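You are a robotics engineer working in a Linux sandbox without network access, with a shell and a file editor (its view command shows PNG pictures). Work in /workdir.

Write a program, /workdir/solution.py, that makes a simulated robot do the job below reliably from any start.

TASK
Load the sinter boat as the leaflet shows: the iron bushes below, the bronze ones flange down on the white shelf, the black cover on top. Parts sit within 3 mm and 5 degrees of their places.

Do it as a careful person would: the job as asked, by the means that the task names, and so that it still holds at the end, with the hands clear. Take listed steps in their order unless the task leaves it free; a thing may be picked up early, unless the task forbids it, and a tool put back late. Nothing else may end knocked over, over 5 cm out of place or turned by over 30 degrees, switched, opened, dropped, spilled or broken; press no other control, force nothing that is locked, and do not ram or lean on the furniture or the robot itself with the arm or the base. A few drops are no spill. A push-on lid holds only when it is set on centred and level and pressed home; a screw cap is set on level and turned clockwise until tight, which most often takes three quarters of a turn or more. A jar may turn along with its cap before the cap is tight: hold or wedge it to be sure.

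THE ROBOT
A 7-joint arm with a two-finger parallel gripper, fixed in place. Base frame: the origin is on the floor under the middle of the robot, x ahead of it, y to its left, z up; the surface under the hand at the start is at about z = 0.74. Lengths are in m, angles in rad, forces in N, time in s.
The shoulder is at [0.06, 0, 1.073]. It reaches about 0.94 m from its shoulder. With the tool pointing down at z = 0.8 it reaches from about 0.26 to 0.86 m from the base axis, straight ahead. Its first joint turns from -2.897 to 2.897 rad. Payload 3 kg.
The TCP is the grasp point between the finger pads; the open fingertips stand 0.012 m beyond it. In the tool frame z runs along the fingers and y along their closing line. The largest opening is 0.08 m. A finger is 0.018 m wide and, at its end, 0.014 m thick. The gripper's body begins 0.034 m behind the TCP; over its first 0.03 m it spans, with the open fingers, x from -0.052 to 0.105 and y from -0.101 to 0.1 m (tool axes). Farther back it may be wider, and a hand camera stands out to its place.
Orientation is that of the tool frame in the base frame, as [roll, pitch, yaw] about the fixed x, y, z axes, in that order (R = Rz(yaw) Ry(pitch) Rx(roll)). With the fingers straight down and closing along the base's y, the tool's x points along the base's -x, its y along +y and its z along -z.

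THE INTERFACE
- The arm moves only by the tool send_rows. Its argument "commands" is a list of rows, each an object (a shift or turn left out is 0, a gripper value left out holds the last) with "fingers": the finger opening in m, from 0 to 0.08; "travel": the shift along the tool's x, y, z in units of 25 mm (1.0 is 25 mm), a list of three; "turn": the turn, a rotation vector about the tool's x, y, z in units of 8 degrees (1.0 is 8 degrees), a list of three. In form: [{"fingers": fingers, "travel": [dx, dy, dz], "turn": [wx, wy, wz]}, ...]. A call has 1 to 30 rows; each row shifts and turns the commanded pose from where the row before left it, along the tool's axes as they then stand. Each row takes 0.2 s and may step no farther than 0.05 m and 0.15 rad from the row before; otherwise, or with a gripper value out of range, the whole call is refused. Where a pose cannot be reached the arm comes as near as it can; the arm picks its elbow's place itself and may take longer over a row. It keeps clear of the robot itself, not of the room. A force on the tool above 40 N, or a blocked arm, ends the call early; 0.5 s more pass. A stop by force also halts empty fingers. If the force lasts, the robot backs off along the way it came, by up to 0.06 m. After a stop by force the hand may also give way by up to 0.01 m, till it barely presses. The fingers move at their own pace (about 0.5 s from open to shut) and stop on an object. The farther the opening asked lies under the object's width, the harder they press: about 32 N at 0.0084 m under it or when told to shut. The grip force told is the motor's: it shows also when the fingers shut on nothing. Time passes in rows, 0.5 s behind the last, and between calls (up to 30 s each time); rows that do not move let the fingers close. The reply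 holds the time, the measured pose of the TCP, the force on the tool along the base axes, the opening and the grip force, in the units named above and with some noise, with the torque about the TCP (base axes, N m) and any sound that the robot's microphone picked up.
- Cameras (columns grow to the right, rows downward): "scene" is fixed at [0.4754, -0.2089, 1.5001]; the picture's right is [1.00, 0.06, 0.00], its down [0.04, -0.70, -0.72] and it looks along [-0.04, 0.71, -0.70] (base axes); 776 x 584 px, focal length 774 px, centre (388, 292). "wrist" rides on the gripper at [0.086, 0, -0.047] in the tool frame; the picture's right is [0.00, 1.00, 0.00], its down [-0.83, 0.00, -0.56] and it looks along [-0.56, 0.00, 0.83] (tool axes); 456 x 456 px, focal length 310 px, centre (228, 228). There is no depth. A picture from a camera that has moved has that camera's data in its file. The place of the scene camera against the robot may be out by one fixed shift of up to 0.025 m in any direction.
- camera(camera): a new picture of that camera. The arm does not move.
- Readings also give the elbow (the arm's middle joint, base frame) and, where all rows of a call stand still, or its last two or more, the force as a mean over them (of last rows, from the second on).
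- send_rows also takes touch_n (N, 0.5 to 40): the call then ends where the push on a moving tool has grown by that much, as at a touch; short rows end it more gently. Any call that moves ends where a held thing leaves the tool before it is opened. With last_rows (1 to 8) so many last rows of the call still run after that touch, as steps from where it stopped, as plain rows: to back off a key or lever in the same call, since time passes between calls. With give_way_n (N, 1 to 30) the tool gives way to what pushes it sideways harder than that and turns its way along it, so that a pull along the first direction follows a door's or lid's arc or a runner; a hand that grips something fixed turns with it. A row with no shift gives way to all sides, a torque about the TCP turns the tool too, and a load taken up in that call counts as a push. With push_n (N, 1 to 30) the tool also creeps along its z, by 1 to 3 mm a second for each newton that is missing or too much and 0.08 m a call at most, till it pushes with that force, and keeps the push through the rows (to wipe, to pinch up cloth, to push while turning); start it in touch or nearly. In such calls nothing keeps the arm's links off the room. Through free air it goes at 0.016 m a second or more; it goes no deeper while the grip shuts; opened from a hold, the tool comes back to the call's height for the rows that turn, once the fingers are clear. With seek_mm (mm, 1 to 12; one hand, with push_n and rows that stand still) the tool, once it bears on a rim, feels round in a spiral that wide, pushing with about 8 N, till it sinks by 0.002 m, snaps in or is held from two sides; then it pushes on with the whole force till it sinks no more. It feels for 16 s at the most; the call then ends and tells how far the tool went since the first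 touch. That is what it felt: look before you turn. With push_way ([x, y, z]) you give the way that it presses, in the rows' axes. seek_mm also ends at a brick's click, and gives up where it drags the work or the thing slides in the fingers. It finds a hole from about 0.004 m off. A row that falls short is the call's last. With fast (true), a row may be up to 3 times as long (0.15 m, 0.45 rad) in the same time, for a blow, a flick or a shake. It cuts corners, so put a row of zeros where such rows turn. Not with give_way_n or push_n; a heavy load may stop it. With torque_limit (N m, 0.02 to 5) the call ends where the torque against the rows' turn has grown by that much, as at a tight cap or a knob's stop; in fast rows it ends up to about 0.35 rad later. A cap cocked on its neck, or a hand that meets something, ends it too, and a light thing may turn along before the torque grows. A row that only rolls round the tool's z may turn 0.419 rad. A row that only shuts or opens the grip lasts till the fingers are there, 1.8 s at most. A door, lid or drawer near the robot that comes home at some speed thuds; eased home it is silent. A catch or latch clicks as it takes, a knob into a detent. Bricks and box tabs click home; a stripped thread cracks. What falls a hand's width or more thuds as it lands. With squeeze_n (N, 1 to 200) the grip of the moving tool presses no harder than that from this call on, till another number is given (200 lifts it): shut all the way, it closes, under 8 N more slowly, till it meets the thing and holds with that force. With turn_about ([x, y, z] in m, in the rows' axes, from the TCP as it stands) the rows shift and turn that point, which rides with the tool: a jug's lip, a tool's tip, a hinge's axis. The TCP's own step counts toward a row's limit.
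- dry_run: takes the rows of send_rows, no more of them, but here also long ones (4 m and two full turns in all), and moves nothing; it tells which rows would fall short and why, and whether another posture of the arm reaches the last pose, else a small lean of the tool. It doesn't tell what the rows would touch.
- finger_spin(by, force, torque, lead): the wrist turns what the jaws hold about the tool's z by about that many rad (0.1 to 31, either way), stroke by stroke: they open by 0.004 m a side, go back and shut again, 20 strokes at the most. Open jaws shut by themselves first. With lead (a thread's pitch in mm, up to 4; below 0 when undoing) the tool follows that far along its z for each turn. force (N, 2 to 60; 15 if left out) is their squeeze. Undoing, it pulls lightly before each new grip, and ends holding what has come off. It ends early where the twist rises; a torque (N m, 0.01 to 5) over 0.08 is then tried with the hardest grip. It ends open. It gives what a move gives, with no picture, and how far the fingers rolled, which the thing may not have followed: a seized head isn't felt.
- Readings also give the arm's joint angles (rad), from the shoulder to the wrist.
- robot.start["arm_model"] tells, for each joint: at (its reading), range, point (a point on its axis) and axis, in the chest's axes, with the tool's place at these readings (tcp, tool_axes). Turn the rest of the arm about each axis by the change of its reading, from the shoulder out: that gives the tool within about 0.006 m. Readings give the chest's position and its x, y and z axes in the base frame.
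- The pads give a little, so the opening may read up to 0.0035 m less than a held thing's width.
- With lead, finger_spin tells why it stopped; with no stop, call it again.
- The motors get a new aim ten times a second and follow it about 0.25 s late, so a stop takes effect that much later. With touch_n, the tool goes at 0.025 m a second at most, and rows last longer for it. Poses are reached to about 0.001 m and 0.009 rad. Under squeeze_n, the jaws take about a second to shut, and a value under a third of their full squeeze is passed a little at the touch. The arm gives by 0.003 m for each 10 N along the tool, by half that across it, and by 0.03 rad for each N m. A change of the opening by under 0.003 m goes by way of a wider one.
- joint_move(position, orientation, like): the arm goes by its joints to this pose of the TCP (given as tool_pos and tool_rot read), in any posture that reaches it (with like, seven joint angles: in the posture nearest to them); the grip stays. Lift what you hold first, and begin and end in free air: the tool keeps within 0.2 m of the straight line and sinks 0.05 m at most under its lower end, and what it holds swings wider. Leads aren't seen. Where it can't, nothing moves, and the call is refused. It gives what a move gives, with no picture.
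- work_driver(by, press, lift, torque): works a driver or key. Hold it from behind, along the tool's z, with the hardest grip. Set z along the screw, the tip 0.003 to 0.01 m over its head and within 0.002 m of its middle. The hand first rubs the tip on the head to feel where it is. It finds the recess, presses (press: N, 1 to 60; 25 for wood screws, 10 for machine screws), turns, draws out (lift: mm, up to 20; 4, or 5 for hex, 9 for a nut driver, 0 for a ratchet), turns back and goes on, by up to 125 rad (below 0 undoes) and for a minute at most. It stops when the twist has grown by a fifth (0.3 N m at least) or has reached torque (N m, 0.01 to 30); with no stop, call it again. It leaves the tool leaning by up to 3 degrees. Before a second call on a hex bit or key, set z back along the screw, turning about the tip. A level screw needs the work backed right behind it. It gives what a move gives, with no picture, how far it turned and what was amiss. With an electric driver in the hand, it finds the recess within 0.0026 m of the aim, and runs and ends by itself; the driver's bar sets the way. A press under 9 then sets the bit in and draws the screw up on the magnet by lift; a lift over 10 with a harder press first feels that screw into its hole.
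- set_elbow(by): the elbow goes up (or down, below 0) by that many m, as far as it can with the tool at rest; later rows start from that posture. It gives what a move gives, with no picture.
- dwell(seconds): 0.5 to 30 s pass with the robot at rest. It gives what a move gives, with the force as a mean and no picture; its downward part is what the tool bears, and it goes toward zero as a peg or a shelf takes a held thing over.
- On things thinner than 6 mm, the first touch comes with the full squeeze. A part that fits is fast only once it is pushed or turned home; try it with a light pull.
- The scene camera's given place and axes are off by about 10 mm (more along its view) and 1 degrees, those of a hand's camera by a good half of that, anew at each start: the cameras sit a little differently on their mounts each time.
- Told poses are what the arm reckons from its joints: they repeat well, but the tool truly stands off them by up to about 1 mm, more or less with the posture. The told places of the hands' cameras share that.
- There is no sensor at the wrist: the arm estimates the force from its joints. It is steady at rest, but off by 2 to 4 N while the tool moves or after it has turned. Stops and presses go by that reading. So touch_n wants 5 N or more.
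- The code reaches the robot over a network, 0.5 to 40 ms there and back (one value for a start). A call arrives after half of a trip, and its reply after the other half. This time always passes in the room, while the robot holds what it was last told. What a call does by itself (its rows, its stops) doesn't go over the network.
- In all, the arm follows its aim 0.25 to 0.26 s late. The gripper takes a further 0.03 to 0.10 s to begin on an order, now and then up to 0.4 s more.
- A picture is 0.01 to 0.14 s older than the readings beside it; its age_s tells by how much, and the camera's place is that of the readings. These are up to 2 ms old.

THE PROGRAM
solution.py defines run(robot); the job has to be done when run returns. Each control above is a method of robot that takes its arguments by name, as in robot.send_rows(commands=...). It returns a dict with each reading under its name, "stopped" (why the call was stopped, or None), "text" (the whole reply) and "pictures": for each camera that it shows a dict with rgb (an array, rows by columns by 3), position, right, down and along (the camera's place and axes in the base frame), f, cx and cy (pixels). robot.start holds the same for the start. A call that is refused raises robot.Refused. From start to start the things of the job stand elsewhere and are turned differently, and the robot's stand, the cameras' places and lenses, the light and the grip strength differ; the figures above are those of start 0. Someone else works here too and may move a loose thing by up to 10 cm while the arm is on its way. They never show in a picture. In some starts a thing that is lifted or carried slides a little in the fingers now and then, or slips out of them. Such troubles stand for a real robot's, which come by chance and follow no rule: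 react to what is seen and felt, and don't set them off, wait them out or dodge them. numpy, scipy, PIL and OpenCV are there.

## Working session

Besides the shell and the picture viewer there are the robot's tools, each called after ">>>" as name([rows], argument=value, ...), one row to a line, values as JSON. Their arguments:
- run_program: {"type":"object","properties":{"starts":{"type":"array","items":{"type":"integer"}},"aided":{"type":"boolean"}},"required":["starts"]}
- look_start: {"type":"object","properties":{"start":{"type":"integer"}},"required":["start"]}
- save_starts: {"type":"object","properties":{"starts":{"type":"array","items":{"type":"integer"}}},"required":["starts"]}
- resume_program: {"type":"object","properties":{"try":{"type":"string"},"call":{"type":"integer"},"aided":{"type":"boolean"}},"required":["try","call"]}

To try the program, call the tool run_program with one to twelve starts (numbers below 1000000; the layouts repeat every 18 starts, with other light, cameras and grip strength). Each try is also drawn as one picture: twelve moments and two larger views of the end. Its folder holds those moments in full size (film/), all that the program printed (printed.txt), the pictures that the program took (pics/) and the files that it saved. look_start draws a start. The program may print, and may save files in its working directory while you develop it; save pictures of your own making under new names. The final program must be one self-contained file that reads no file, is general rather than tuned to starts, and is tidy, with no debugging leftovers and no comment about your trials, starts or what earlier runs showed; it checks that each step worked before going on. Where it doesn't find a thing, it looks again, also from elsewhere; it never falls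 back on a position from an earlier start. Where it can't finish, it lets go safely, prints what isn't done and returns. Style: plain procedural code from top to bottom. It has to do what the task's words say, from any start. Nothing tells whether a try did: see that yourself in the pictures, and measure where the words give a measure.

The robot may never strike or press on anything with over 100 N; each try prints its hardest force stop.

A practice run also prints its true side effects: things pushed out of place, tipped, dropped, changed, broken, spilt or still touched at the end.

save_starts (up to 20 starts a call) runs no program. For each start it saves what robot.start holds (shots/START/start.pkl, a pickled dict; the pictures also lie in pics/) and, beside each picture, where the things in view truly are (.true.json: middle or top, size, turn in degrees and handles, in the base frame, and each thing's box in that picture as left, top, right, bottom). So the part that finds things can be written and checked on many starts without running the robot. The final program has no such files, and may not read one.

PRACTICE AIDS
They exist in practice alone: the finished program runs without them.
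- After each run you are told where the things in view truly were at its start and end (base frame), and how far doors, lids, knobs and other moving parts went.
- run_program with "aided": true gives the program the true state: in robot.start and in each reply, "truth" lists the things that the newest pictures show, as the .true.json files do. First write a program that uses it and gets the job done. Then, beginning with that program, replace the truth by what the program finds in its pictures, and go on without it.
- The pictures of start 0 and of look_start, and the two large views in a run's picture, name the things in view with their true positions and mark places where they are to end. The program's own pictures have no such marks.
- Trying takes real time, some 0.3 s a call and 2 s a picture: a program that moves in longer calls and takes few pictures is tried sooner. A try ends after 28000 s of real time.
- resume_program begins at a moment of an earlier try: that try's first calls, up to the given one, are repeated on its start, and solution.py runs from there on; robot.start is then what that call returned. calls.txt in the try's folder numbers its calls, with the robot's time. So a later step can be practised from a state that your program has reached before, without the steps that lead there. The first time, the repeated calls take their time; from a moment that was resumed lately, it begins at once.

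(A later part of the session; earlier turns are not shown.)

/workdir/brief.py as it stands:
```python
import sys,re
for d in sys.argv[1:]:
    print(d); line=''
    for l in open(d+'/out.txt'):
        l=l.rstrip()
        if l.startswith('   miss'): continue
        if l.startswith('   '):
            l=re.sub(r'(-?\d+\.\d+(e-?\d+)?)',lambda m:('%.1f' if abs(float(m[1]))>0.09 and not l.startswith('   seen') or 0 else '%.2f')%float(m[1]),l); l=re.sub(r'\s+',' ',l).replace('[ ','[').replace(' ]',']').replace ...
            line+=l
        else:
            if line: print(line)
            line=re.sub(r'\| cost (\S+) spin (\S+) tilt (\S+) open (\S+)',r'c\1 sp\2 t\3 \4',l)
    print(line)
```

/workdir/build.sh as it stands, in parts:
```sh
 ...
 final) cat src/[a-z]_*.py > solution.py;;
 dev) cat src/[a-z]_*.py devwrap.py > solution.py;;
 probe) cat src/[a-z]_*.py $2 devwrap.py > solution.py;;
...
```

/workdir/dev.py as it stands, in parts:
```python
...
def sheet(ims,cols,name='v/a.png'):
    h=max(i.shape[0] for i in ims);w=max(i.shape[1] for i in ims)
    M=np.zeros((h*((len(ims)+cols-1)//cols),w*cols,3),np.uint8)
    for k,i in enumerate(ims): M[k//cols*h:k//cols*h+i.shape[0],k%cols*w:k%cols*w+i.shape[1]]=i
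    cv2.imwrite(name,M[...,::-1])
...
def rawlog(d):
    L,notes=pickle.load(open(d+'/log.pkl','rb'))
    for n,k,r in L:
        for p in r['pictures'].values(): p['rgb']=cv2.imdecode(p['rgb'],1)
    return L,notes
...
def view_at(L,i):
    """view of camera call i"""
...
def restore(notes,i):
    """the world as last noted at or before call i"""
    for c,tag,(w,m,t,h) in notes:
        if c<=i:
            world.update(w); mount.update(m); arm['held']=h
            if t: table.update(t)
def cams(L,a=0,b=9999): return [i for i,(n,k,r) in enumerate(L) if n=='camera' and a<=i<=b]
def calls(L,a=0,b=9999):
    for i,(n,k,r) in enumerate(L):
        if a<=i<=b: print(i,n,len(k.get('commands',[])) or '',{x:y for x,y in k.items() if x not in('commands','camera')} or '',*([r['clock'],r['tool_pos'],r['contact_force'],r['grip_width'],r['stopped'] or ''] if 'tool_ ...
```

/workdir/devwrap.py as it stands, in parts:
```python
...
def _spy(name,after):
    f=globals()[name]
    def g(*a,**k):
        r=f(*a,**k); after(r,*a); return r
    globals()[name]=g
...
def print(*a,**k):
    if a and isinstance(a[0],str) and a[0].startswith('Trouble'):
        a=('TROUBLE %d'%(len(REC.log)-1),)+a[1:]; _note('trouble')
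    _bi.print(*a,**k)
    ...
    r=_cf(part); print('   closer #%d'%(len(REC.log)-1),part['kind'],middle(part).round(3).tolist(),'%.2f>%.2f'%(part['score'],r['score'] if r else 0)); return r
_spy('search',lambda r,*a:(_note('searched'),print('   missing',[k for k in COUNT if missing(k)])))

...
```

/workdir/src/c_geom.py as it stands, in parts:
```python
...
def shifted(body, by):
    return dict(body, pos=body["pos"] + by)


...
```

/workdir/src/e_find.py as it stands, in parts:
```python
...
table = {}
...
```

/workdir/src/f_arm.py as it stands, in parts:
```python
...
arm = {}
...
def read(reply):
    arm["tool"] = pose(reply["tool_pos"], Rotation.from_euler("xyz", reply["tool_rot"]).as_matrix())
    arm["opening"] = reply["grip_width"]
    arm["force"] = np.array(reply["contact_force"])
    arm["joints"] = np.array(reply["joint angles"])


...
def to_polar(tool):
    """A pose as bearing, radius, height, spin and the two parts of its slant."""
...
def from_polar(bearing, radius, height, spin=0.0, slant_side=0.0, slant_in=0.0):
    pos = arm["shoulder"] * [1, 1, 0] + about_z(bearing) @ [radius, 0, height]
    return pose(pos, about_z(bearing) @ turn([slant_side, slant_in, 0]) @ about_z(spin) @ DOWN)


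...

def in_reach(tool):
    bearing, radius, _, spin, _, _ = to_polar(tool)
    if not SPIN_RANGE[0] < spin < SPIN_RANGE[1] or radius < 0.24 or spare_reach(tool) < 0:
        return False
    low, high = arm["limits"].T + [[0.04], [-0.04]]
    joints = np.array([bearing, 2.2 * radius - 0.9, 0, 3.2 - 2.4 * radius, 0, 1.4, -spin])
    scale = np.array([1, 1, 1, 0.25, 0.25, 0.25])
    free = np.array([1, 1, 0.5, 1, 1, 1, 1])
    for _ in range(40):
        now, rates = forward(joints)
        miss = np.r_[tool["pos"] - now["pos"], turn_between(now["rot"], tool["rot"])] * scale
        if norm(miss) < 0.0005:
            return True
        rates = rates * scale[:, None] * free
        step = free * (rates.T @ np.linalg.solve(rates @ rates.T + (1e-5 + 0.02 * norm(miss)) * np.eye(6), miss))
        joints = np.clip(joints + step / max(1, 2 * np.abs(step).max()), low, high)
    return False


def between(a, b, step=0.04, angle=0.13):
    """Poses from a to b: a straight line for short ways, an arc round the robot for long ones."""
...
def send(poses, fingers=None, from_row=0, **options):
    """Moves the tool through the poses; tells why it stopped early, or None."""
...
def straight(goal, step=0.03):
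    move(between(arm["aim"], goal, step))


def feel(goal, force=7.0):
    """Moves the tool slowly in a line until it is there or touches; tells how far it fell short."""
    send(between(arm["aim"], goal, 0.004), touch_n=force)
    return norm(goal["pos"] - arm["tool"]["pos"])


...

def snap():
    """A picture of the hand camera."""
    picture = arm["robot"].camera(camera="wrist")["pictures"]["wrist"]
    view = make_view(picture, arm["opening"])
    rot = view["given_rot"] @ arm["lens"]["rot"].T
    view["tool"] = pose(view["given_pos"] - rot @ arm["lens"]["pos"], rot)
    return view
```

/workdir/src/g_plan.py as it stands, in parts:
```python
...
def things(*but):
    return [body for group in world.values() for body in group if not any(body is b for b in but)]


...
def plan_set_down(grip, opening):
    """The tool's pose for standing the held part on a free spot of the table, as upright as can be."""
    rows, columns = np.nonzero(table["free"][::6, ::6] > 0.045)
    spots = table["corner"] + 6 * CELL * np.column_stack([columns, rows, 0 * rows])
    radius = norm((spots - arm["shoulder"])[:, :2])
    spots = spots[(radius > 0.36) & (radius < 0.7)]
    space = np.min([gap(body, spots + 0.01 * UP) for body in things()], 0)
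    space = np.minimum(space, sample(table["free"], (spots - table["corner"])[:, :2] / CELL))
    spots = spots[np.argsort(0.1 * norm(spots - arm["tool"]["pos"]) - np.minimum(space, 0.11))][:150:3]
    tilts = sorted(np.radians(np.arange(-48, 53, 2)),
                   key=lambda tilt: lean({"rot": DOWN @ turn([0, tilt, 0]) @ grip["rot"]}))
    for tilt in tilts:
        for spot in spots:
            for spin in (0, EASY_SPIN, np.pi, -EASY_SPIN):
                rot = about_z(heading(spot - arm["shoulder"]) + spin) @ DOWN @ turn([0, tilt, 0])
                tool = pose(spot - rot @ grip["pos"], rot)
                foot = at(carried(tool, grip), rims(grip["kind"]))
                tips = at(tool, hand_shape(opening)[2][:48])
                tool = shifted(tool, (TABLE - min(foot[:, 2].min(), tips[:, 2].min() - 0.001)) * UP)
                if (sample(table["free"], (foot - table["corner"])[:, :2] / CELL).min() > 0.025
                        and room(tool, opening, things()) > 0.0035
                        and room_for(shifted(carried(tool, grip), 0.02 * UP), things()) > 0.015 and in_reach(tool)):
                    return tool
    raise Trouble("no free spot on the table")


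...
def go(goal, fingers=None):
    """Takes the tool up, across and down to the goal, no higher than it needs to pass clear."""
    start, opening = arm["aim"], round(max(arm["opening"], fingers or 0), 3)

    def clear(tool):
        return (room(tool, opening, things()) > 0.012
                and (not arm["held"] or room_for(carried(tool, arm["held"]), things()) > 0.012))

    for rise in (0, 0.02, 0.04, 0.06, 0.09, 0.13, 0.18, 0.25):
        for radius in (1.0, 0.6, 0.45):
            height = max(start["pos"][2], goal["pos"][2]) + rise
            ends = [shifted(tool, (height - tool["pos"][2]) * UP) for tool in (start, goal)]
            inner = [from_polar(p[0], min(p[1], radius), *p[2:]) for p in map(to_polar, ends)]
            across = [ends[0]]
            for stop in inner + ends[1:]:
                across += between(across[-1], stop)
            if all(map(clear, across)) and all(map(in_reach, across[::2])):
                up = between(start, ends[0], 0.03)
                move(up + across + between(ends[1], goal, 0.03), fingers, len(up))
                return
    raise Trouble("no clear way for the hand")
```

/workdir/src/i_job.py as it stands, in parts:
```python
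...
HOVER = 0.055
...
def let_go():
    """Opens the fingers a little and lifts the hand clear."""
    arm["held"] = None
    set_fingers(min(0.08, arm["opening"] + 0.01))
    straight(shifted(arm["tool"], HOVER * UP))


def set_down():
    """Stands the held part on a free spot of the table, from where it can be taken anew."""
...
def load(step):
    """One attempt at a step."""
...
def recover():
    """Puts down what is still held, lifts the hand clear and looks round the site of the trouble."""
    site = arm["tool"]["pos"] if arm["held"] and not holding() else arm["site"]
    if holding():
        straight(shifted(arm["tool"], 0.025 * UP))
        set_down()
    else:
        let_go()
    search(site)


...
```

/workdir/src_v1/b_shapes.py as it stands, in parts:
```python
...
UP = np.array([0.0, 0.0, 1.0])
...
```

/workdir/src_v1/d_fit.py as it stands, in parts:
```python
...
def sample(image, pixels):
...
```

```bash
cd /workdir && python3 brief.py runs/015_start15 runs/015_start2 runs/015_start3 | cut -c1-210 | grep -v "fell short" ; cat > t15.py <<'E'
exec(open('dev.py').read())
L,N=rawlog('runs/015_start15')
calls(L,203,216)
for i in (209,210,211,212): print(i,L[i][2].get('joint angles'),L[i][2].get('text','')[:400])
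E
python3 t15.py | cut -c1-420
```

```text
runs/015_start15
 closer #42 bronze [0.8, 0.2, 0.7] 0.6>0.8
#42 t106 found le0.77 sh0.75 co0.87 tr0.89 re0.84 pr0.77 pr0.75 pr0.74 pr0.70 br0.79 br0.75 br0.83 ir0.66 ir0.66 ir0.63 mount [-0.7 -0.4 -1.8]
TROUBLE 46 the iron is not where it was
#61 t157 iron (0.641 0.448 0.740) lean 0 s0.75 c0.0 sp1.6 t0 39/23.4 #62 send_rows 23 {} 160.9 [0.7, 0.2, 0.8] [0.6, -3.2, -0.2] 0 stopped in row 13: the held thing left the tool; the commanded pose is now the 
TROUBLE 62 a move stopped: stopped in row 13: the held thing left the tool; the commanded pose is now the measured one
#77 t193 iron (0.691 0.222 0.745) lean 0 s0.77 c0.0 sp1.6 t0 39/23.7 seat [0.4 -0.01 -0.5] calls 3 seen [0.70 -0.61 -0.] 0 0.76
#92 t218 iron (0.661 0.373 0.740) lean 0 s0.72 c0.0 sp1.6 t0 39/23.0 seat [-0.05 0.2 -0.4] calls 3 seen [0.44 -0.17 -0.] 0 0.75
#107 t243 iron (0.374 0.151 0.740) lean 0 s0.66 c0.0 sp1.6 t0 39/23.7 seat [0.09 0.3 -0.3] calls 3 seen [0.34 -0.18 -0.] 0 0.76
#122 t269 prop (0.656 -0.217 0.740) lean 0 s0.76 c0.0 sp1.6 t0 37/21.1 seat [-0.5 0.08 0.02] calls 3 seen [-0.11 -0.42 -0] 0 0.79
#137 t297 prop (0.481 -0.393 0.740) lean 0 s0.77 c0.1 sp0.8 t0 37/21.1 seat [-0.01 -0.6 -0.2] calls 3 seen [0.70 -0.16 -0.] 0 0.77
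#156 t358 shelf (0.490 -0.007 0.740) lean 0 s0.82 c7.5 sp1.7 t0 72/53.8 DETOUR
#171 t394 shelf (0.411 -0.202 0.740) lean 0 s0.80 c0.5 sp3.1 t0 69/53.8 grip [-0.2 0.3 -0.2] 0.4 seat [-0.03 -0.6 0.3] calls 3 seen [0.80 -0.28 -0.20] 0.40 0.74
#188 t424 bronze (0.572 0.234 0.746) lean 0 s0.76 c0.1 sp1.6 t0 35/19.2 seat [0.5 0.02 -0.3] calls 3 seen [0.82 0.25 -0] 0 0.74
#203 t450 bronze (0.719 -0.031 0.740) lean 0 s0.78 c0.2 sp2.6 t0 35/19.2 seat [0.3 -0.03 0.1] calls 3 seen [0.62 1.11 -0] 0 0.74
Not done: bronze, prop, prop, cover
clock 486 real 385 cpu 108 calls 236
runs/015_start2
 closer #43 bronze [0.6, 0.6, 0.7] 0.6>0.7 closer #47 iron [0.2, 0.7, 0.8] 0.6>0.7
#47 t137 found le0.74 sh0.67 co0.78 tr0.77 re0.65 pr0.80 pr0.70 pr0.70 pr0.69 br0.69 br0.63 br0.69 ir0.63 ir0.63 ir0.71 mount [2.7 1.5 9.4]
#54 t154 iron (0.237 0.748 0.745) lean 0 s0.63 c0.0 sp1.6 t0 39/23.8 seat [-0.2 -0.1 -0.8] calls 3 seen [0.84 0.29 0] 0 0.59
#69 t178 iron (0.371 0.328 0.740) lean 0 s0.58 c0.0 sp1.6 t0 39/23.1 seat [0.4 0.08 -0.2] calls 4 seen [0.82 0.11 0.] 0 0.61
#85 t201 iron (0.528 0.611 0.740) lean 0 s0.59 c0.0 sp1.6 t0 39/23.1 seat [0.4 0.4 -0.1] calls 3 seen [0.59 0.67 0] 0 0.63
#100 t226 prop (0.451 0.336 0.740) lean 0 s0.73 c0.0 sp1.6 t0 37/21.3 seat [0.4 -0.2 -0.02] calls 3 seen [0.81 0.22 -0] 0 0.70
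#115 t251 prop (0.643 0.298 0.740) lean 0 s0.72 c0.0 sp0.8 t0 37/21.3 seat [0.2 -0.05 0] calls 4 seen [0.73 0.43 0] 0 0.69
#135 t284 shelf (0.730 0.062 0.740) lean 0 s0.68 c1.6 sp2.1 t-7 79/53.9 grip [-0.7 0.4 -0.01] 0.3 seat [-0.2 0.07 0.5] calls 3 seen [0.59 -0.09 0.80] 0.30 0.63
#152 t315 bronze (0.282 0.712 0.745) lean 0 s0.75 c0.1 sp1.6 t0 35/18.9 seat [-0.5 0.4 0.8] calls 3 seen [0.55 0.35 -0] 0 0.69
#167 t344 bronze (0.462 0.541 0.740) lean 0 s0.72 c0.6 sp1.0 t8 35/19.6 seat [0.1 0.4 -0.6] calls 3 seen [0.21 1.35 -0] 0 0.75
#182 t376 bronze (0.646 0.563 0.740) lean 0 s0.71 c0.9 sp2.6 t15 35/19.6 seat [0.06 -0.6 -0.1] calls 3 seen [-0.35 1.11 -0] 0 0.76
#197 t401 prop (0.602 0.271 0.740) lean 0 s0.73 c0.0 sp1.6 t0 37/21.3 seat [-0.04 0.8 -0.2] calls 3 seen [0.37 0.61 -0] 0 0.76
#214 t430 prop (0.816 0.127 0.740) lean 0 s0.76 c0.0 sp1.6 t0 37/21.3 seat [0.2 0.2 -0.2] calls 3 seen [0.39 0.47 -0] 0 0.67
#233 t463 cover (0.838 0.339 0.753) lean 0 s0.78 c8.1 sp1.8 t0 70/54.2 DETOUR
#248 t497 cover (0.546 0.166 0.740) lean 0 s0.81 c0.5 sp0.0 t0 69/53.6 seat [0.02 -0.01 0.1] calls 3 seen [0.79 0.05 -0.27] 0.30 0.66
Done: all twelve parts were seen at their places.
clock 519 real 412 cpu 96 calls 260
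runs/015_start3
 closer #42 bronze [0.8, 0.3, 0.8] 0.5>0.8 closer #46 bronze [0.7, 0.5, 0.8] 0.5>0.8
#46 t110 found le0.87 sh0.76 co0.88 tr0.81 re0.75 pr0.79 pr0.79 pr0.75 pr0.72 br0.77 br0.75 br0.76 ir0.76 ir0.73 ir0.65 mount [ 0.4 -2.1 -5.3]
#53 t137 iron (0.821 0.131 0.740) lean 0 s0.79 c0.1 sp0.0 t0 39/23.7 grip [-0.01 0.01 1.2] 0 seat [-0.1 0.3 -0.5] calls 3 seen [-0.40 -1.07 -0.] 0 0.73
#68 t163 iron (0.670 0.451 0.745) lean 0 s0.69 c0.0 sp1.6 t0 39/23.7 seat [-0.3 0.4 -0.3] calls 3 seen [-0.22 -0.31 0.] 0 0.73
#83 t188 iron (0.830 0.303 0.740) lean 0 s0.69 c0.7 sp-0.0 t-16 39/23.7 seat [0.2 -0.07 -0.4] calls 3 seen [0.04 -0.31 0.] 0 0.76
#98 t216 prop (0.463 -0.038 0.740) lean 0 s0.77 c0.0 sp1.6 t0 37/21.1 seat [0.1 0.06 -0.1] calls 3 seen [0.44 0.45 -0] 0 0.77
#113 t240 prop (0.774 -0.056 0.740) lean 0 s0.79 c0.0 sp1.6 t0 37/21.3 seat [0.2 -0.1 0.3] calls 3 seen [0.37 -0.22 -0] 0 0.76
#132 t269 shelf (0.705 -0.228 0.754) lean 0 s0.76 c0.3 sp2.2 t0 69/53.8 grip [-0.6 -0.2 0.05] 0.1 seat [0.4 0.4 -0.7] calls 3 seen [0.34 -0.04 -0.09] 0.10 0.78
#149 t298 bronze (0.503 0.154 0.740) lean 0 s0.84 c0.1 sp1.6 t0 35/19.0 seat [0.4 -0.2 -0.5] calls 3 seen [0.30 -0.53 -0] 0 0.72
#166 t330 bronze (0.773 0.269 0.746) lean 21 s0.69 c1.0 sp-0.2 t-15 35/19.2 seat [0.5 0.2 0.5] calls 3 seen [0.35 -0.12 -0] 0 0.67
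#183 t367 bronze (0.712 0.502 0.744) lean 13 s0.72 c1.4 sp0.1 t-24 35/18.9 seat [0.5 -0.4 0.3] calls 3 seen [0.62 -0.36 -0] 0 0.65
#198 t394 prop (0.555 -0.228 0.740) lean 0 s0.82 c0.0 sp1.6 t0 37/21.1 seat [0.5 -0.06 -0.2] calls 3 seen [0.42 -0.16 -0] 0 0.76
#213 t420 prop (0.658 -0.367 0.740) lean 0 s0.79 c0.0 sp1.6 t0 37/21.1 seat [0.4 -0.2 -0.01] calls 3 seen [0.53 -0.35 -0] 0 0.71
#232 t451 cover (0.791 -0.201 0.753) lean 0 s0.84 c0.4 sp2.1 t0 69/53.8 seat [0.5 0.4 -0.9] calls 3 seen [0.62 0.97 -0.77] 0.40 0.73
Done: all twelve parts were seen at their places.
clock 470 real 364 cpu 72 calls 244
203 send_rows 2  450.2 [0.719, -0.0315, 0.7586] [-1.5, 0.4, 0.0] 0.0192 
204 send_rows 18  454.4 [0.6002, 0.0114, 0.8678] [-0.7, 0.4, -1.1] 0.0192 
205 camera  
206 send_rows 2  455.5 [0.6014, 0.0109, 0.8513] [-1.4, 0.1, -1.0] 0.0192 
207 send_rows 2  456.4 [0.6012, 0.0109, 0.8477] [-0.8, 0.7, 0.2] 0.0192 
208 send_rows 6 {'touch_n': 7.0} 458.2 [0.6016, 0.0107, 0.8306] [0.0, 0.2, 0.1] 0.0192 stopped in row 6: the force on the tool changed by as much as was asked; the commanded pose now lies on the row's line, as far along as the tool got
209 send_rows 2  459.2 [0.6011, 0.0106, 0.8305] [0.3, 0.3, -1.0] 0.0291 
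210 send_rows 3  460.3 [0.6009, 0.0109, 0.8853] [0.8, 1.2, -0.7] 0.0291 
211 camera  
212 send_rows 25  466.5 [0.7993, 0.234, 0.8853] [-1.0, 0.3, 0.1] 0.08 
213 send_rows 2  467.4 [0.7993, 0.2336, 0.8854] [-1.2, 0.4, 0.2] 0.08 
214 send_rows 3  468.4 [0.7996, 0.2324, 0.9143] [-0.8, 0.5, -0.3] 0.08 
215 send_rows 2  469.3 [0.7996, 0.2323, 0.914] [-0.5, 1.3, -0.5] 0.08 
216 send_rows 3  470.0 [0.7994, 0.2302, 0.9323] [-1.0, 0.0, -0.3] 0.08 
209 [2.112, -0.752, -2.108, 2.176, -0.974, 0.791, -0.918] clock: 459.2
tool_pos: [0.6011, 0.0106, 0.8305]
tool_rot: [3.141, -0.002, -1.566]
contact_force: [0.3, 0.3, -1.0]
mean force: [0.49, 0.07, -0.71]
torque: [-0.16, 0.01, 0.04]
grip_width: 0.0291
grasp_force: 0.0
joint angles: [2.112, -0.752, -2.108, 2.176, -0.974, 0.791, -0.918]
elbow: [0.2481, -0.1751, 1.2751]
joints allow a turn about the tool's z of: [3.491, -2.793]
chest position: [0.0001, 0.000
210 [1.998, -0.675, -1.957, 2.196, -0.864, 0.867, -0.979] clock: 460.3
tool_pos: [0.6009, 0.0109, 0.8853]
tool_rot: [3.141, -0.002, -1.566]
contact_force: [0.8, 1.2, -0.7]
torque: [-0.17, 0.12, -0.13]
grip_width: 0.0291
grasp_force: 0.0
joint angles: [1.998, -0.675, -1.957, 2.196, -0.864, 0.867, -0.979]
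elbow: [0.222, -0.17, 1.3001]
joints allow a turn about the tool's z of: [3.491, -2.793]
chest position: [0.0001, 0.0001, 1.0729]
chest axes: [[1.0, 0.0,
211 None taken
212 [2.861, -1.55, -1.55, 0.984, -1.564, 1.6, 0.822] clock: 466.5
tool_pos: [0.7993, 0.234, 0.8853]
tool_rot: [-3.142, -0.001, 3.023]
contact_force: [-1.0, 0.3, 0.1]
torque: [0.23, -0.01, 0.04]
grip_width: 0.08
grasp_force: 0.0
joint angles: [2.861, -1.55, -1.55, 0.984, -1.564, 1.6, 0.822]
elbow: [0.3862, -0.008, 1.081]
out of reach, approached as far as the arm can: row 22 (row 22: joint 1 at its end (1 is at the shoulder); short by 0.017 m and 0.0
```

```bash
cd /workdir && cat > t20.py <<'E'
import pickle,sys,numpy as np
for d in sys.argv[1:]:
    L,N=pickle.load(open(d+'/log.pkl','rb'))
    J=[(i,r['joint angles'],r['elbow'],r['tool_pos']) for i,(n,k,r) in enumerate(L) if 'joint angles' in r]
    q=np.array([j[1] for j in J]); print(d[5:],'max|q3| %.2f'%np.abs(q[:,2]).max(),'q2 min %.2f'%q[:,1].min(),'elbow min %.2f'%min(j[2][2] for j in J),'at',J[np.abs(q[:,2]).argmax()][0])
    if len(sys.argv)==2:
        last=0
        for i,j,e,t in J:
            if abs(j[2]-last)>0.2: print(i,j,e,t); last=j[2]
E
python3 t20.py runs/010_start* runs/014_start* runs/015_start*; python3 t20.py runs/015_start15
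```

```text
010_start1 max|q3| 1.50 q2 min -0.37 elbow min 1.03 at 110
010_start12 max|q3| 0.74 q2 min -0.27 elbow min 1.08 at 37
010_start14 max|q3| 0.67 q2 min -0.29 elbow min 1.08 at 213
010_start7 max|q3| 1.53 q2 min -0.73 elbow min 1.06 at 178
014_start0 max|q3| 0.45 q2 min -0.23 elbow min 1.07 at 213
014_start11 max|q3| 2.20 q2 min -1.42 elbow min 1.09 at 608
014_start13 max|q3| 0.76 q2 min -0.46 elbow min 1.01 at 11
014_start2 max|q3| 0.76 q2 min -0.24 elbow min 1.07 at 357
014_start3 max|q3| 0.87 q2 min -0.58 elbow min 1.12 at 171
014_start8 max|q3| 0.95 q2 min -0.63 elbow min 1.06 at 150
015_start11 max|q3| 0.90 q2 min -0.48 elbow min 1.07 at 11
015_start15 max|q3| 2.22 q2 min -1.55 elbow min 1.08 at 187
015_start2 max|q3| 0.48 q2 min -0.23 elbow min 1.06 at 42
015_start3 max|q3| 0.67 q2 min -0.67 elbow min 1.09 at 190
015_start15 max|q3| 2.22 q2 min -1.55 elbow min 1.08 at 187
0 [0.215, -0.417, -0.777, 2.478, -0.346, 0.997, -0.325] [-0.0001, -0.0719, 1.3859] [0.4198, -0.2432, 1.0357]
1 [0.796, -0.211, -0.141, 2.407, -0.033, 1.143, 0.03] [0.0779, 0.0019, 1.3991] [0.3941, 0.2538, 1.0201]
5 [0.52, -0.234, -0.456, 2.407, -0.105, 1.147, 0.089] [0.0772, -0.0319, 1.398] [0.4791, 0.0202, 1.02]
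9 [0.211, -0.284, -0.733, 2.405, -0.194, 1.159, 0.168] [0.042, -0.0598, 1.3941] [0.4176, -0.2195, 1.0199]
21 [0.496, 0.522, -0.466, 1.555, 0.232, 1.246, -0.138] [0.2721, 0.0731, 1.3101] [0.7157, 0.0782, 1.0004]
27 [0.585, 0.262, -0.703, 2.189, 0.538, 0.901, 0.913] [0.2081, 0.034, 1.3618] [0.5947, -0.0234, 0.9273]
33 [0.271, 0.284, -0.377, 2.25, 0.173, 0.632, -1.813] [0.224, 0.0139, 1.355] [0.5989, -0.0598, 0.8867]
37 [0.077, 0.218, -0.133, 2.306, 0.04, 0.469, -3.1] [0.2089, 0.0001, 1.3641] [0.616, -0.0341, 0.9077]
78 [0.298, 0.436, -0.337, 2.241, 0.291, 0.506, -1.836] [0.263, 0.034, 1.3271] [0.5999, -0.0331, 0.8217]
88 [0.646, 0.819, -0.108, 1.525, 0.105, 0.806, -1.63] [0.294, 0.166, 1.229] [0.6606, 0.3731, 0.8145]
99 [0.363, 0.396, -0.323, 2.25, 0.25, 0.529, -1.726] [0.2508, 0.0439, 1.334] [0.5997, 0.012, 0.8353]
106 [0.616, 0.312, -0.049, 2.805, 0.464, 0.024, -1.913] [0.206, 0.0981, 1.3481] [0.3744, 0.1515, 0.7599]
108 [0.391, 0.49, -0.504, 2.21, 0.452, 0.543, -2.03] [0.272, 0.0442, 1.318] [0.6003, -0.0797, 0.8197]
131 [0.134, 0.677, -0.911, 1.866, 0.45, 1.03, -1.007] [0.3041, -0.033, 1.288] [0.5182, -0.3917, 0.8998]
136 [-0.047, 0.763, -0.677, 2.035, 0.822, 0.637, -1.326] [0.322, -0.0642, 1.2569] [0.4817, -0.3932, 0.7743]
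138 [0.262, 0.469, -0.463, 2.189, 0.386, 0.559, -2.058] [0.2711, 0.019, 1.3213] [0.6009, -0.1214, 0.8294]
157 [0.407, 0.278, -0.667, 2.824, 1.056, 0.194, -0.77] [0.217, 0.0121, 1.359] [0.3419, -0.1631, 0.7833]
160 [0.628, 0.148, -0.969, 2.901, 0.665, 0.194, -0.464] [0.175, -0.0011, 1.3789] [0.3423, -0.1637, 0.8083]
161 [2.272, -0.63, -2.075, 2.171, -0.785, 0.803, -0.864] [0.2561, -0.1201, 1.305] [0.6007, 0.1023, 0.8744]
165 [0.564, -0.757, -1.272, 2.805, -1.171, 0.756, -2.342] [-0.067, -0.1731, 1.3191] [0.3887, -0.1891, 0.9265]
167 [1.222, -0.682, -1.951, 2.583, -1.225, 0.679, -2.292] [0.0559, -0.236, 1.2988] [0.4111, -0.2027, 0.8087]
170 [1.381, -0.801, -2.162, 2.515, -1.429, 0.641, -2.169] [0.078, -0.2671, 1.26] [0.411, -0.2019, 0.7537]
180 [1.885, -0.384, -1.778, 2.149, -0.681, 1.047, -1.089] [0.178, -0.1031, 1.3601] [0.6026, -0.01, 0.9895]
182 [2.665, -0.653, -2.061, 2.075, -0.956, 1.014, -0.834] [0.2921, -0.038, 1.3] [0.5593, 0.2661, 0.8879]
212 [2.861, -1.55, -1.55, 0.984, -1.564, 1.6, 0.822] [0.3862, -0.008, 1.081] [0.7993, 0.234, 0.8853]
```

```bash
cd /workdir && python3 - <<'E'
def sub(f,a,b,count=1):
    s=open('src/'+f).read(); assert a in s,(f,a); open('src/'+f,'w').write(s.replace(a,b,count))
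sub('f_arm.py','''def in_reach(tool):
    bearing, radius, _, spin, _, _ = to_polar(tool)
''','''def plain_posture(tool):
    """Rough joint angles for a pose, with the elbow up."""
    bearing, radius, _, spin, _, _ = to_polar(tool)
    return np.array([bearing, 2.2 * radius - 0.9, 0, 3.2 - 2.4 * radius, 0, 1.4, -spin])


def in_reach(tool):
    _, radius, _, spin, _, _ = to_polar(tool)
''')
sub('f_arm.py','''    joints = np.array([bearing, 2.2 * radius - 0.9, 0, 3.2 - 2.4 * radius, 0, 1.4, -spin])
    scale''','''    joints = plain_posture(tool)
    scale''')
sub('f_arm.py','''def snap():''','''def untwist():
    """Lifts the hand high over the table and brings the arm back to its plain posture there."""
    send(between(arm["aim"], shifted(arm["aim"], 0.1 * UP)))
    bearing, _, _, spin, _, _ = to_polar(arm["tool"])
    high = from_polar(bearing, 0.5, 1.12, spin)
    send(between(arm["aim"], high))
    try:
        read(arm["robot"].joint_move(position=high["pos"].tolist(), like=plain_posture(high).tolist(),
                                     orientation=Rotation.from_matrix(high["rot"]).as_euler("xyz").tolist()))
    except arm["robot"].Refused as refusal:
        print("The arm keeps its posture:", refusal)
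    arm["aim"] = arm["tool"]


def snap():''')
sub('g_plan.py','''    start, opening = arm["aim"], round(max(arm["opening"], fingers or 0), 3)
''','''    if abs(arm["joints"][2]) > (1.9 if arm["held"] else 1.3):
        untwist()
    start, opening = arm["aim"], round(max(arm["opening"], fingers or 0), 3)
''')
sub('g_plan.py','(radius > 0.36) & (radius < 0.7)','(radius > 0.42) & (radius < 0.72)')
sub('g_plan.py','''                if (sample(table["free"], (foot''','''                if (to_polar(tool)[1] > 0.4 and sample(table["free"], (foot''')
sub('i_job.py','''    straight(shifted(arm["tool"], HOVER * UP))


def set_down''','''    rise(HOVER)


def set_down''')
sub('i_job.py','''        straight(shifted(arm["tool"], 0.025 * UP))
        set_down()''','''        rise(0.025)
        set_down()''')
sub('f_arm.py','''def feel(goal''','''def rise(by):
    """Lifts the tool by that much, or as far as the arm can."""
    top = shifted(arm["tool"], by * UP)
    send(between(arm["aim"], top, 0.03) + [top])


def feel(goal''')
sub('f_arm.py','''    send(between(arm["aim"], shifted(arm["aim"], 0.1 * UP)))
''','''    rise(0.1)
''')
s=open('devwrap.py').read()
s=s.replace("_spy('search',","_spy('untwist',lambda r:print('   untwisted #%d'%(len(REC.log)-1),arm['joints']))\n_spy('search',")
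open('devwrap.py','w').write(s)
E
grep -n "to_polar(tool)\[1\] > 0.4" -A3 src/g_plan.py; ./build.sh dev; python3 - <<'E'
exec(open('/workdir/dev.py').read())
L,N=rawlog('/workdir/runs/015_start15')
v=view_at(L,40); restore(N,156)
ims=[view_at(L,i)['rgb'].astype(np.uint8) for i in cams(L,148,158)]
sheet(ims,3,'/workdir/v/a.png')
print([(b['kind'],b['pos'].round(3).tolist()) for b in things()]); print(arm['held'])
E
```

```text
214:                if (to_polar(tool)[1] > 0.4 and sample(table["free"], (foot - table["corner"])[:, :2] / CELL).min() > 0.025
215-                        and room(tool, opening, things()) > 0.0035
216-                        and room_for(shifted(carried(tool, grip), 0.02 * UP), things()) > 0.015 and in_reach(tool)):
217-                    return tool
[('boat', [0.6, -0.034, 0.744]), ('fixture', [0.6, -0.034, 0.74]), ('leaflet', [0.806, -0.009, 0.742]), ('cover', [0.728, -0.318, 0.753]), ('tray', [0.632, 0.24, 0.739]), ('rest', [0.683, -0.318, 0.74]), ('prop', [0.521, -0.415, 0.74]), ('prop', [0.91, -0.288, 0.739]), ('bronze', [0.572, 0.234, 0.747]), ('bronze', [0.72, -0.031, 0.74]), ('bronze', [0.801, 0.25, 0.74]), ('iron', [0.601, -0.035, 0.76]), ('iron', [0.601, 0.011, 0.76]), ('iron', [0.601, -0.08, 0.76]), ('prop', [0.6, 0.053, 0.76]), ('prop', [0.602, -0.122, 0.76])]
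{'kind': 'shelf', 'pos': array([-0.0781, -0.    ,  0.0137]), 'rot': array([[-1.,  0., -0.],
       [-0.,  1.,  0.],
       [ 0.,  0., -1.]])}
```

>>> run_program(starts=[15,4,5,9,10,16,17], aided=true)

```text
start 15: the program ran to its end; ended at 913 s after 394 calls; force stops 0; side effects: none; picture: runs/016_start15/film.png
truly, at the start (base frame, m): long iron bush middle [0.373, 0.15, 0.754], turned -5.0 degrees; flanged bronze bush middle [0.572, 0.233, 0.757], turned 147.0 degrees; long iron bush middle [0.566, 0.412, 0.754], turned 139.0 degrees; flanged bronze bush middle [0.8, 0.249, 0.751], turned 9.0 degrees; long iron bush middle [0.691, 0.221, 0.76], turned 109.0 degrees; flanged bronze bush middle [0.719, -0.032, 0.751], turned 31.0 degrees; ceramic prop middle [0.481, -0.393, 0.77], turned -90.0 degrees; ceramic prop middle [0.656, -0.218, 0.77], turned 169.0 degrees; ceramic prop middle [0.52, -0.415, 0.77], turned -177.0 degrees; ceramic prop middle [0.907, -0.288, 0.77], turned 50.0 degrees; ceramic shelf middle [0.49, -0.007, 0.75], turned -92.0 degrees; graphite cover middle [0.728, -0.318, 0.758], turned -89.0 degrees; sinter boat base middle [0.6, -0.035, 0.76], turned -90.0 degrees; plate rest middle [0.683, -0.319, 0.747], turned -89.0 degrees
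truly, at the end (base frame, m): long iron bush middle [0.601, -0.08, 0.774], turned -31.0 degrees; flanged bronze bush middle [0.602, -0.035, 0.823], turned 123.0 degrees; long iron bush middle [0.601, 0.011, 0.774], turned 101.0 degrees; flanged bronze bush middle [0.602, -0.081, 0.823], turned -38.0 degrees; long iron bush middle [0.601, -0.035, 0.774], turned 90.0 degrees; flanged bronze bush middle [0.602, 0.011, 0.823], turned -26.0 degrees; ceramic prop middle [0.601, -0.122, 0.79], turned -2.0 degrees; ceramic prop middle [0.601, 0.053, 0.79], turned -171.0 degrees; ceramic prop middle [0.602, 0.052, 0.842], turned -135.0 degrees; ceramic prop middle [0.907, -0.288, 0.77], turned 50.0 degrees; ceramic shelf middle [0.602, -0.035, 0.814], turned -90.0 degrees; graphite cover middle [0.728, -0.318, 0.758], turned -89.0 degrees; sinter boat base middle [0.601, -0.035, 0.76], turned -90.0 degrees; plate rest middle [0.683, -0.319, 0.747], turned -89.0 degrees
 a move stopped: stopped in row 7: the held thing left the tool; the commanded pose is now the measured one
TROUBLE 251 there is no way to take the prop
TROUBLE 264 there is no way to take the prop
TROUBLE 277 there is no way to take the prop
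TROUBLE 290 there is no way to take the prop
TROUBLE 303 there is no way to take the prop
TROUBLE 316 there is no way to take the prop
TROUBLE 329 there is no way to take the prop
TROUBLE 342 there is no way to take the prop
TROUBLE 355 there is no way to take the prop
TROUBLE 368 there is no way to take the prop
TROUBLE 378 a move stopped: fell short
TROUBLE 393 there is no way to take the prop
Not done: prop, cover
clock 913 real 625 cpu 130 calls 395

start 4: the program ran to its end; ended at 477 s after 250 calls; force stops 0; side effects: none; picture: runs/016_start4/film.png
truly, at the start (base frame, m): long iron bush middle [0.43, 0.118, 0.754], turned -27.0 degrees; flanged bronze bush middle [0.625, 0.14, 0.755], turned -98.0 degrees; long iron bush middle [0.635, 0.38, 0.76], turned -54.0 degrees; flanged bronze bush middle [0.7, 0.007, 0.751], turned 13.0 degrees; long iron bush middle [0.747, 0.277, 0.76], turned -156.0 degrees; flanged bronze bush middle [0.61, 0.311, 0.755], turned -144.0 degrees; ceramic prop middle [0.762, -0.04, 0.77], turned 85.0 degrees; ceramic prop middle [0.743, -0.081, 0.77], turned -70.0 degrees; ceramic prop middle [0.581, -0.279, 0.77], turned 80.0 degrees; ceramic prop middle [0.505, -0.439, 0.77], turned 152.0 degrees; ceramic shelf middle [0.448, -0.263, 0.75], turned 124.0 degrees; graphite cover middle [0.745, -0.293, 0.758], turned -89.0 degrees
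truly, at the end (base frame, m): long iron bush middle [0.601, -0.035, 0.774], turned -45.0 degrees; flanged bronze bush middle [0.601, -0.081, 0.823], turned 83.0 degrees; long iron bush middle [0.6, 0.012, 0.774], turned -87.0 degrees; flanged bronze bush middle [0.601, -0.034, 0.823], turned -62.0 degrees; long iron bush middle [0.6, -0.082, 0.774], turned 177.0 degrees; flanged bronze bush middle [0.601, 0.011, 0.823], turned 131.0 degrees; ceramic prop middle [0.601, -0.123, 0.842], turned 164.0 degrees; ceramic prop middle [0.601, -0.123, 0.79], turned -4.0 degrees; ceramic prop middle [0.6, 0.053, 0.79], turned 109.0 degrees; ceramic prop middle [0.601, 0.053, 0.842], turned -164.0 degrees; ceramic shelf middle [0.601, -0.035, 0.814], turned 90.0 degrees; graphite cover middle [0.602, -0.035, 0.86], turned -90.0 degrees
TROUBLE 72 the iron is not where it was
Done: all twelve parts were seen at their places.
clock 477 real 381 cpu 65 calls 251

start 5: the program ran to its end; ended at 442 s after 236 calls; force stops 0; side effects: none; picture: runs/016_start5/film.png
truly, at the start (base frame, m): long iron bush middle [0.812, -0.134, 0.754], turned 116.0 degrees; flanged bronze bush middle [0.65, 0.16, 0.755], turned 70.0 degrees; long iron bush middle [0.48, 0.133, 0.754], turned 124.0 degrees; flanged bronze bush middle [0.717, 0.107, 0.751], turned 140.0 degrees; long iron bush middle [0.767, 0.034, 0.754], turned -144.0 degrees; flanged bronze bush middle [0.803, 0.148, 0.751], turned -174.0 degrees; ceramic prop middle [0.541, 0.014, 0.77], turned 86.0 degrees; ceramic prop middle [0.754, -0.042, 0.77], turned 116.0 degrees; ceramic prop middle [0.547, -0.17, 0.77], turned 33.0 degrees; ceramic prop middle [0.496, -0.424, 0.77], turned -131.0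 degrees; ceramic shelf middle [0.71, -0.308, 0.764], turned -101.0 degrees; graphite cover middle [0.799, -0.326, 0.758], turned -101.0 degrees; sinter boat base middle [0.65, -0.035, 0.76], turned -90.0 degrees
truly, at the end (base frame, m): long iron bush middle [0.65, 0.012, 0.774], turned -159.0 degrees; flanged bronze bush middle [0.652, -0.081, 0.823], turned -118.0 degrees; long iron bush middle [0.651, -0.081, 0.774], turned 106.0 degrees; flanged bronze bush middle [0.652, -0.034, 0.823], turned 146.0 degrees; long iron bush middle [0.651, -0.035, 0.774], turned -147.0 degrees; flanged bronze bush middle [0.652, 0.011, 0.823], turned -96.0 degrees; ceramic prop middle [0.652, -0.123, 0.842], turned 145.0 degrees; ceramic prop middle [0.651, -0.123, 0.79], turned 120.0 degrees; ceramic prop middle [0.651, 0.053, 0.79], turned 53.0 degrees; ceramic prop middle [0.652, 0.053, 0.842], turned -87.0 degrees; ceramic shelf middle [0.652, -0.034, 0.814], turned -90.0 degrees; graphite cover middle [0.652, -0.034, 0.86], turned -90.0 degrees; sinter boat base middle [0.65, -0.035, 0.76], turned -90.0 degrees
Done: all twelve parts were seen at their places.
clock 442 real 378 cpu 63 calls 237

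start 9: the program ran to its end; ended at 491 s after 258 calls; force stops 0; side effects: none; picture: runs/016_start9/film.png
truly, at the start (base frame, m): long iron bush middle [0.586, 0.22, 0.754], turned -176.0 degrees; flanged bronze bush middle [0.796, -0.01, 0.751], turned 21.0 degrees; long iron bush middle [0.763, 0.108, 0.754], turned 106.0 degrees; flanged bronze bush middle [0.513, 0.298, 0.751], turned -96.0 degrees; long iron bush middle [0.725, 0.198, 0.76], turned 39.0 degrees; flanged bronze bush middle [0.856, 0.275, 0.751], turned -98.0 degrees; ceramic prop middle [0.798, -0.064, 0.77], turned 143.0 degrees; ceramic prop middle [0.528, 0.041, 0.77], turned -96.0 degrees; ceramic prop middle [0.49, -0.183, 0.77], turned -71.0 degrees; ceramic prop middle [0.703, -0.163, 0.77], turned -94.0 degrees; ceramic shelf middle [0.531, -0.399, 0.75], turned 161.0 degrees; graphite cover middle [0.791, -0.254, 0.758], turned -86.0 degrees; plate rest middle [0.746, -0.257, 0.747], turned -86.0 degrees; sinter boat base middle [0.65, 0.015, 0.76], turned -90.0 degrees
truly, at the end (base frame, m): long iron bush middle [0.65, 0.015, 0.774], turned 162.0 degrees; flanged bronze bush middle [0.651, 0.059, 0.823], turned 141.0 degrees; long iron bush middle [0.651, -0.031, 0.774], turned 51.0 degrees; flanged bronze bush middle [0.651, 0.014, 0.823], turned -130.0 degrees; long iron bush middle [0.651, 0.061, 0.774], turned 15.0 degrees; flanged bronze bush middle [0.652, -0.032, 0.823], turned -177.0 degrees; ceramic prop middle [0.651, -0.074, 0.842], turned -153.0 degrees; ceramic prop middle [0.65, 0.103, 0.79], turned -101.0 degrees; ceramic prop middle [0.651, -0.073, 0.79], turned -48.0 degrees; ceramic prop middle [0.651, 0.102, 0.842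], turned -80.0 degrees; ceramic shelf middle [0.651, 0.014, 0.814], turned -90.0 degrees; graphite cover middle [0.651, 0.014, 0.86], turned -90.0 degrees; plate rest middle [0.742, -0.257, 0.747], turned -86.0 degrees; sinter boat base middle [0.65, 0.015, 0.76], turned -90.0 degrees
TROUBLE 55 the iron is not where it was
Done: all twelve parts were seen at their places.
clock 491 real 397 cpu 76 calls 259

start 10: the program ran to its end; ended at 429 s after 235 calls; force stops 0; side effects: none; picture: runs/016_start10/film.png
truly, at the start (base frame, m): long iron bush middle [0.75, -0.107, 0.754], turned 69.0 degrees; flanged bronze bush middle [0.441, 0.136, 0.751], turned 26.0 degrees; long iron bush middle [0.781, 0.316, 0.754], turned 51.0 degrees; flanged bronze bush middle [0.719, -0.019, 0.751], turned 6.0 degrees; long iron bush middle [0.756, 0.094, 0.754], turned -169.0 degrees; flanged bronze bush middle [0.449, 0.199, 0.751], turned 74.0 degrees; ceramic prop middle [0.698, -0.101, 0.77], turned -60.0 degrees; ceramic prop middle [0.382, -0.021, 0.77], turned -127.0 degrees; ceramic prop middle [0.429, -0.234, 0.77], turned 48.0 degrees; ceramic prop middle [0.476, -0.287, 0.77], turned 33.0 degrees; ceramic shelf middle [0.553, -0.326, 0.75], turned -93.0 degrees; graphite cover middle [0.712, -0.305, 0.758], turned -81.0 degrees; sinter boat base middle [0.6, -0.035, 0.76], turned -90.0 degrees; plate rest middle [0.667, -0.312, 0.747], turned -81.0 degrees
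truly, at the end (base frame, m): long iron bush middle [0.601, 0.011, 0.774], turned 137.0 degrees; flanged bronze bush middle [0.603, -0.035, 0.823], turned 13.0 degrees; long iron bush middle [0.602, -0.081, 0.774], turned 28.0 degrees; flanged bronze bush middle [0.603, -0.082, 0.823], turned -52.0 degrees; long iron bush middle [0.601, -0.035, 0.774], turned -87.0 degrees; flanged bronze bush middle [0.603, 0.011, 0.823], turned 46.0 degrees; ceramic prop middle [0.601, 0.053, 0.79], turned -52.0 degrees; ceramic prop middle [0.602, -0.123, 0.79], turned -123.0 degrees; ceramic prop middle [0.602, -0.123, 0.842], turned 80.0 degrees; ceramic prop middle [0.602, 0.053, 0.842], turned 53.0 degrees; ceramic shelf middle [0.602, -0.035, 0.814], turned -90.0 degrees; graphite cover middle [0.603, -0.036, 0.86], turned -90.0 degrees; sinter boat base middle [0.601, -0.035, 0.76], turned -90.0 degrees; plate rest middle [0.669, -0.312, 0.747], turned -81.0 degrees
Done: all twelve parts were seen at their places.
clock 429 real 390 cpu 74 calls 236

start 16: the program ran to its end; ended at 483 s after 248 calls; force stops 0; side effects: none; picture: runs/016_start16/film.png
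truly, at the start (base frame, m): long iron bush middle [0.601, 0.356, 0.754], turned 67.0 degrees; flanged bronze bush middle [0.789, 0.006, 0.751], turned 113.0 degrees; long iron bush middle [0.569, -0.133, 0.754], turned 165.0 degrees; flanged bronze bush middle [0.764, 0.201, 0.757], turned -147.0 degrees; long iron bush middle [0.665, 0.098, 0.76], turned -16.0 degrees; flanged bronze bush middle [0.644, 0.199, 0.757], turned 45.0 degrees; ceramic prop middle [0.537, -0.185, 0.77], turned 44.0 degrees; ceramic prop middle [0.457, -0.159, 0.77], turned 76.0 degrees; ceramic prop middle [0.459, -0.389, 0.77], turned 161.0 degrees; ceramic prop middle [0.729, -0.5, 0.77], turned 180.0 degrees; ceramic shelf middle [0.725, -0.345, 0.764], turned -84.0 degrees; graphite cover middle [0.814, -0.336, 0.758], turned -84.0 degrees; sinter boat base middle [0.65, -0.085, 0.76], turned -90.0 degrees
truly, at the end (base frame, m): long iron bush middle [0.651, -0.085, 0.774], turned 33.0 degrees; flanged bronze bush middle [0.651, -0.131, 0.823], turned 67.0 degrees; long iron bush middle [0.651, -0.131, 0.774], turned -150.0 degrees; flanged bronze bush middle [0.651, -0.039, 0.823], turned -165.0 degrees; long iron bush middle [0.651, -0.039, 0.774], turned -25.0 degrees; flanged bronze bush middle [0.65, -0.086, 0.823], turned 26.0 degrees; ceramic prop middle [0.65, 0.003, 0.79], turned 95.0 degrees; ceramic prop middle [0.651, 0.003, 0.842], turned 98.0 degrees; ceramic prop middle [0.651, -0.173, 0.79], turned -155.0 degrees; ceramic prop middle [0.651, -0.173, 0.842], turned -54.0 degrees; ceramic shelf middle [0.651, -0.085, 0.814], turned -90.0 degrees; graphite cover middle [0.651, -0.085, 0.86], turned -90.0 degrees; sinter boat base middle [0.65, -0.085, 0.76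], turned -90.0 degrees
Done: all twelve parts were seen at their places.
clock 483 real 404 cpu 74 calls 249

start 17: the program ran to its end; ended at 472 s after 251 calls; force stops 0; side effects: none; picture: runs/016_start17/film.png
truly, at the start (base frame, m): long iron bush middle [0.849, -0.071, 0.754], turned -159.0 degrees; flanged bronze bush middle [0.616, 0.116, 0.751], turned -145.0 degrees; long iron bush middle [0.85, 0.061, 0.754], turned 173.0 degrees; flanged bronze bush middle [0.864, 0.124, 0.757], turned -150.0 degrees; long iron bush middle [0.636, 0.35, 0.754], turned 156.0 degrees; flanged bronze bush middle [0.697, 0.219, 0.755], turned -119.0 degrees; ceramic prop middle [0.524, -0.463, 0.77], turned -94.0 degrees; ceramic prop middle [0.568, -0.081, 0.77], turned -93.0 degrees; ceramic prop middle [0.636, -0.243, 0.77], turned -48.0 degrees; ceramic prop middle [0.829, -0.133, 0.77], turned -4.0 degrees; ceramic shelf middle [0.692, -0.44, 0.764], turned -70.0 degrees; graphite cover middle [0.771, -0.384, 0.758], turned -70.0 degrees
truly, at the end (base frame, m): long iron bush middle [0.7, -0.13, 0.774], turned -108.0 degrees; flanged bronze bush middle [0.699, -0.085, 0.823], turned -157.0 degrees; long iron bush middle [0.7, -0.039, 0.774], turned 123.0 degrees; flanged bronze bush middle [0.699, -0.131, 0.823], turned -69.0 degrees; long iron bush middle [0.699, -0.084, 0.774], turned 121.0 degrees; flanged bronze bush middle [0.699, -0.039, 0.823], turned 153.0 degrees; ceramic prop middle [0.699, -0.173, 0.842], turned -49.0 degrees; ceramic prop middle [0.7, 0.004, 0.79], turned -83.0 degrees; ceramic prop middle [0.7, 0.003, 0.842], turned -25.0 degrees; ceramic prop middle [0.699, -0.173, 0.79], turned 6.0 degrees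; ceramic shelf middle [0.699, -0.084, 0.814], turned -90.0 degrees; graphite cover middle [0.7, -0.085, 0.86], turned -90.0 degrees
TROUBLE 48 the iron is not where it was
Done: all twelve parts were seen at their places.
clock 472 real 373 cpu 61 calls 252
```

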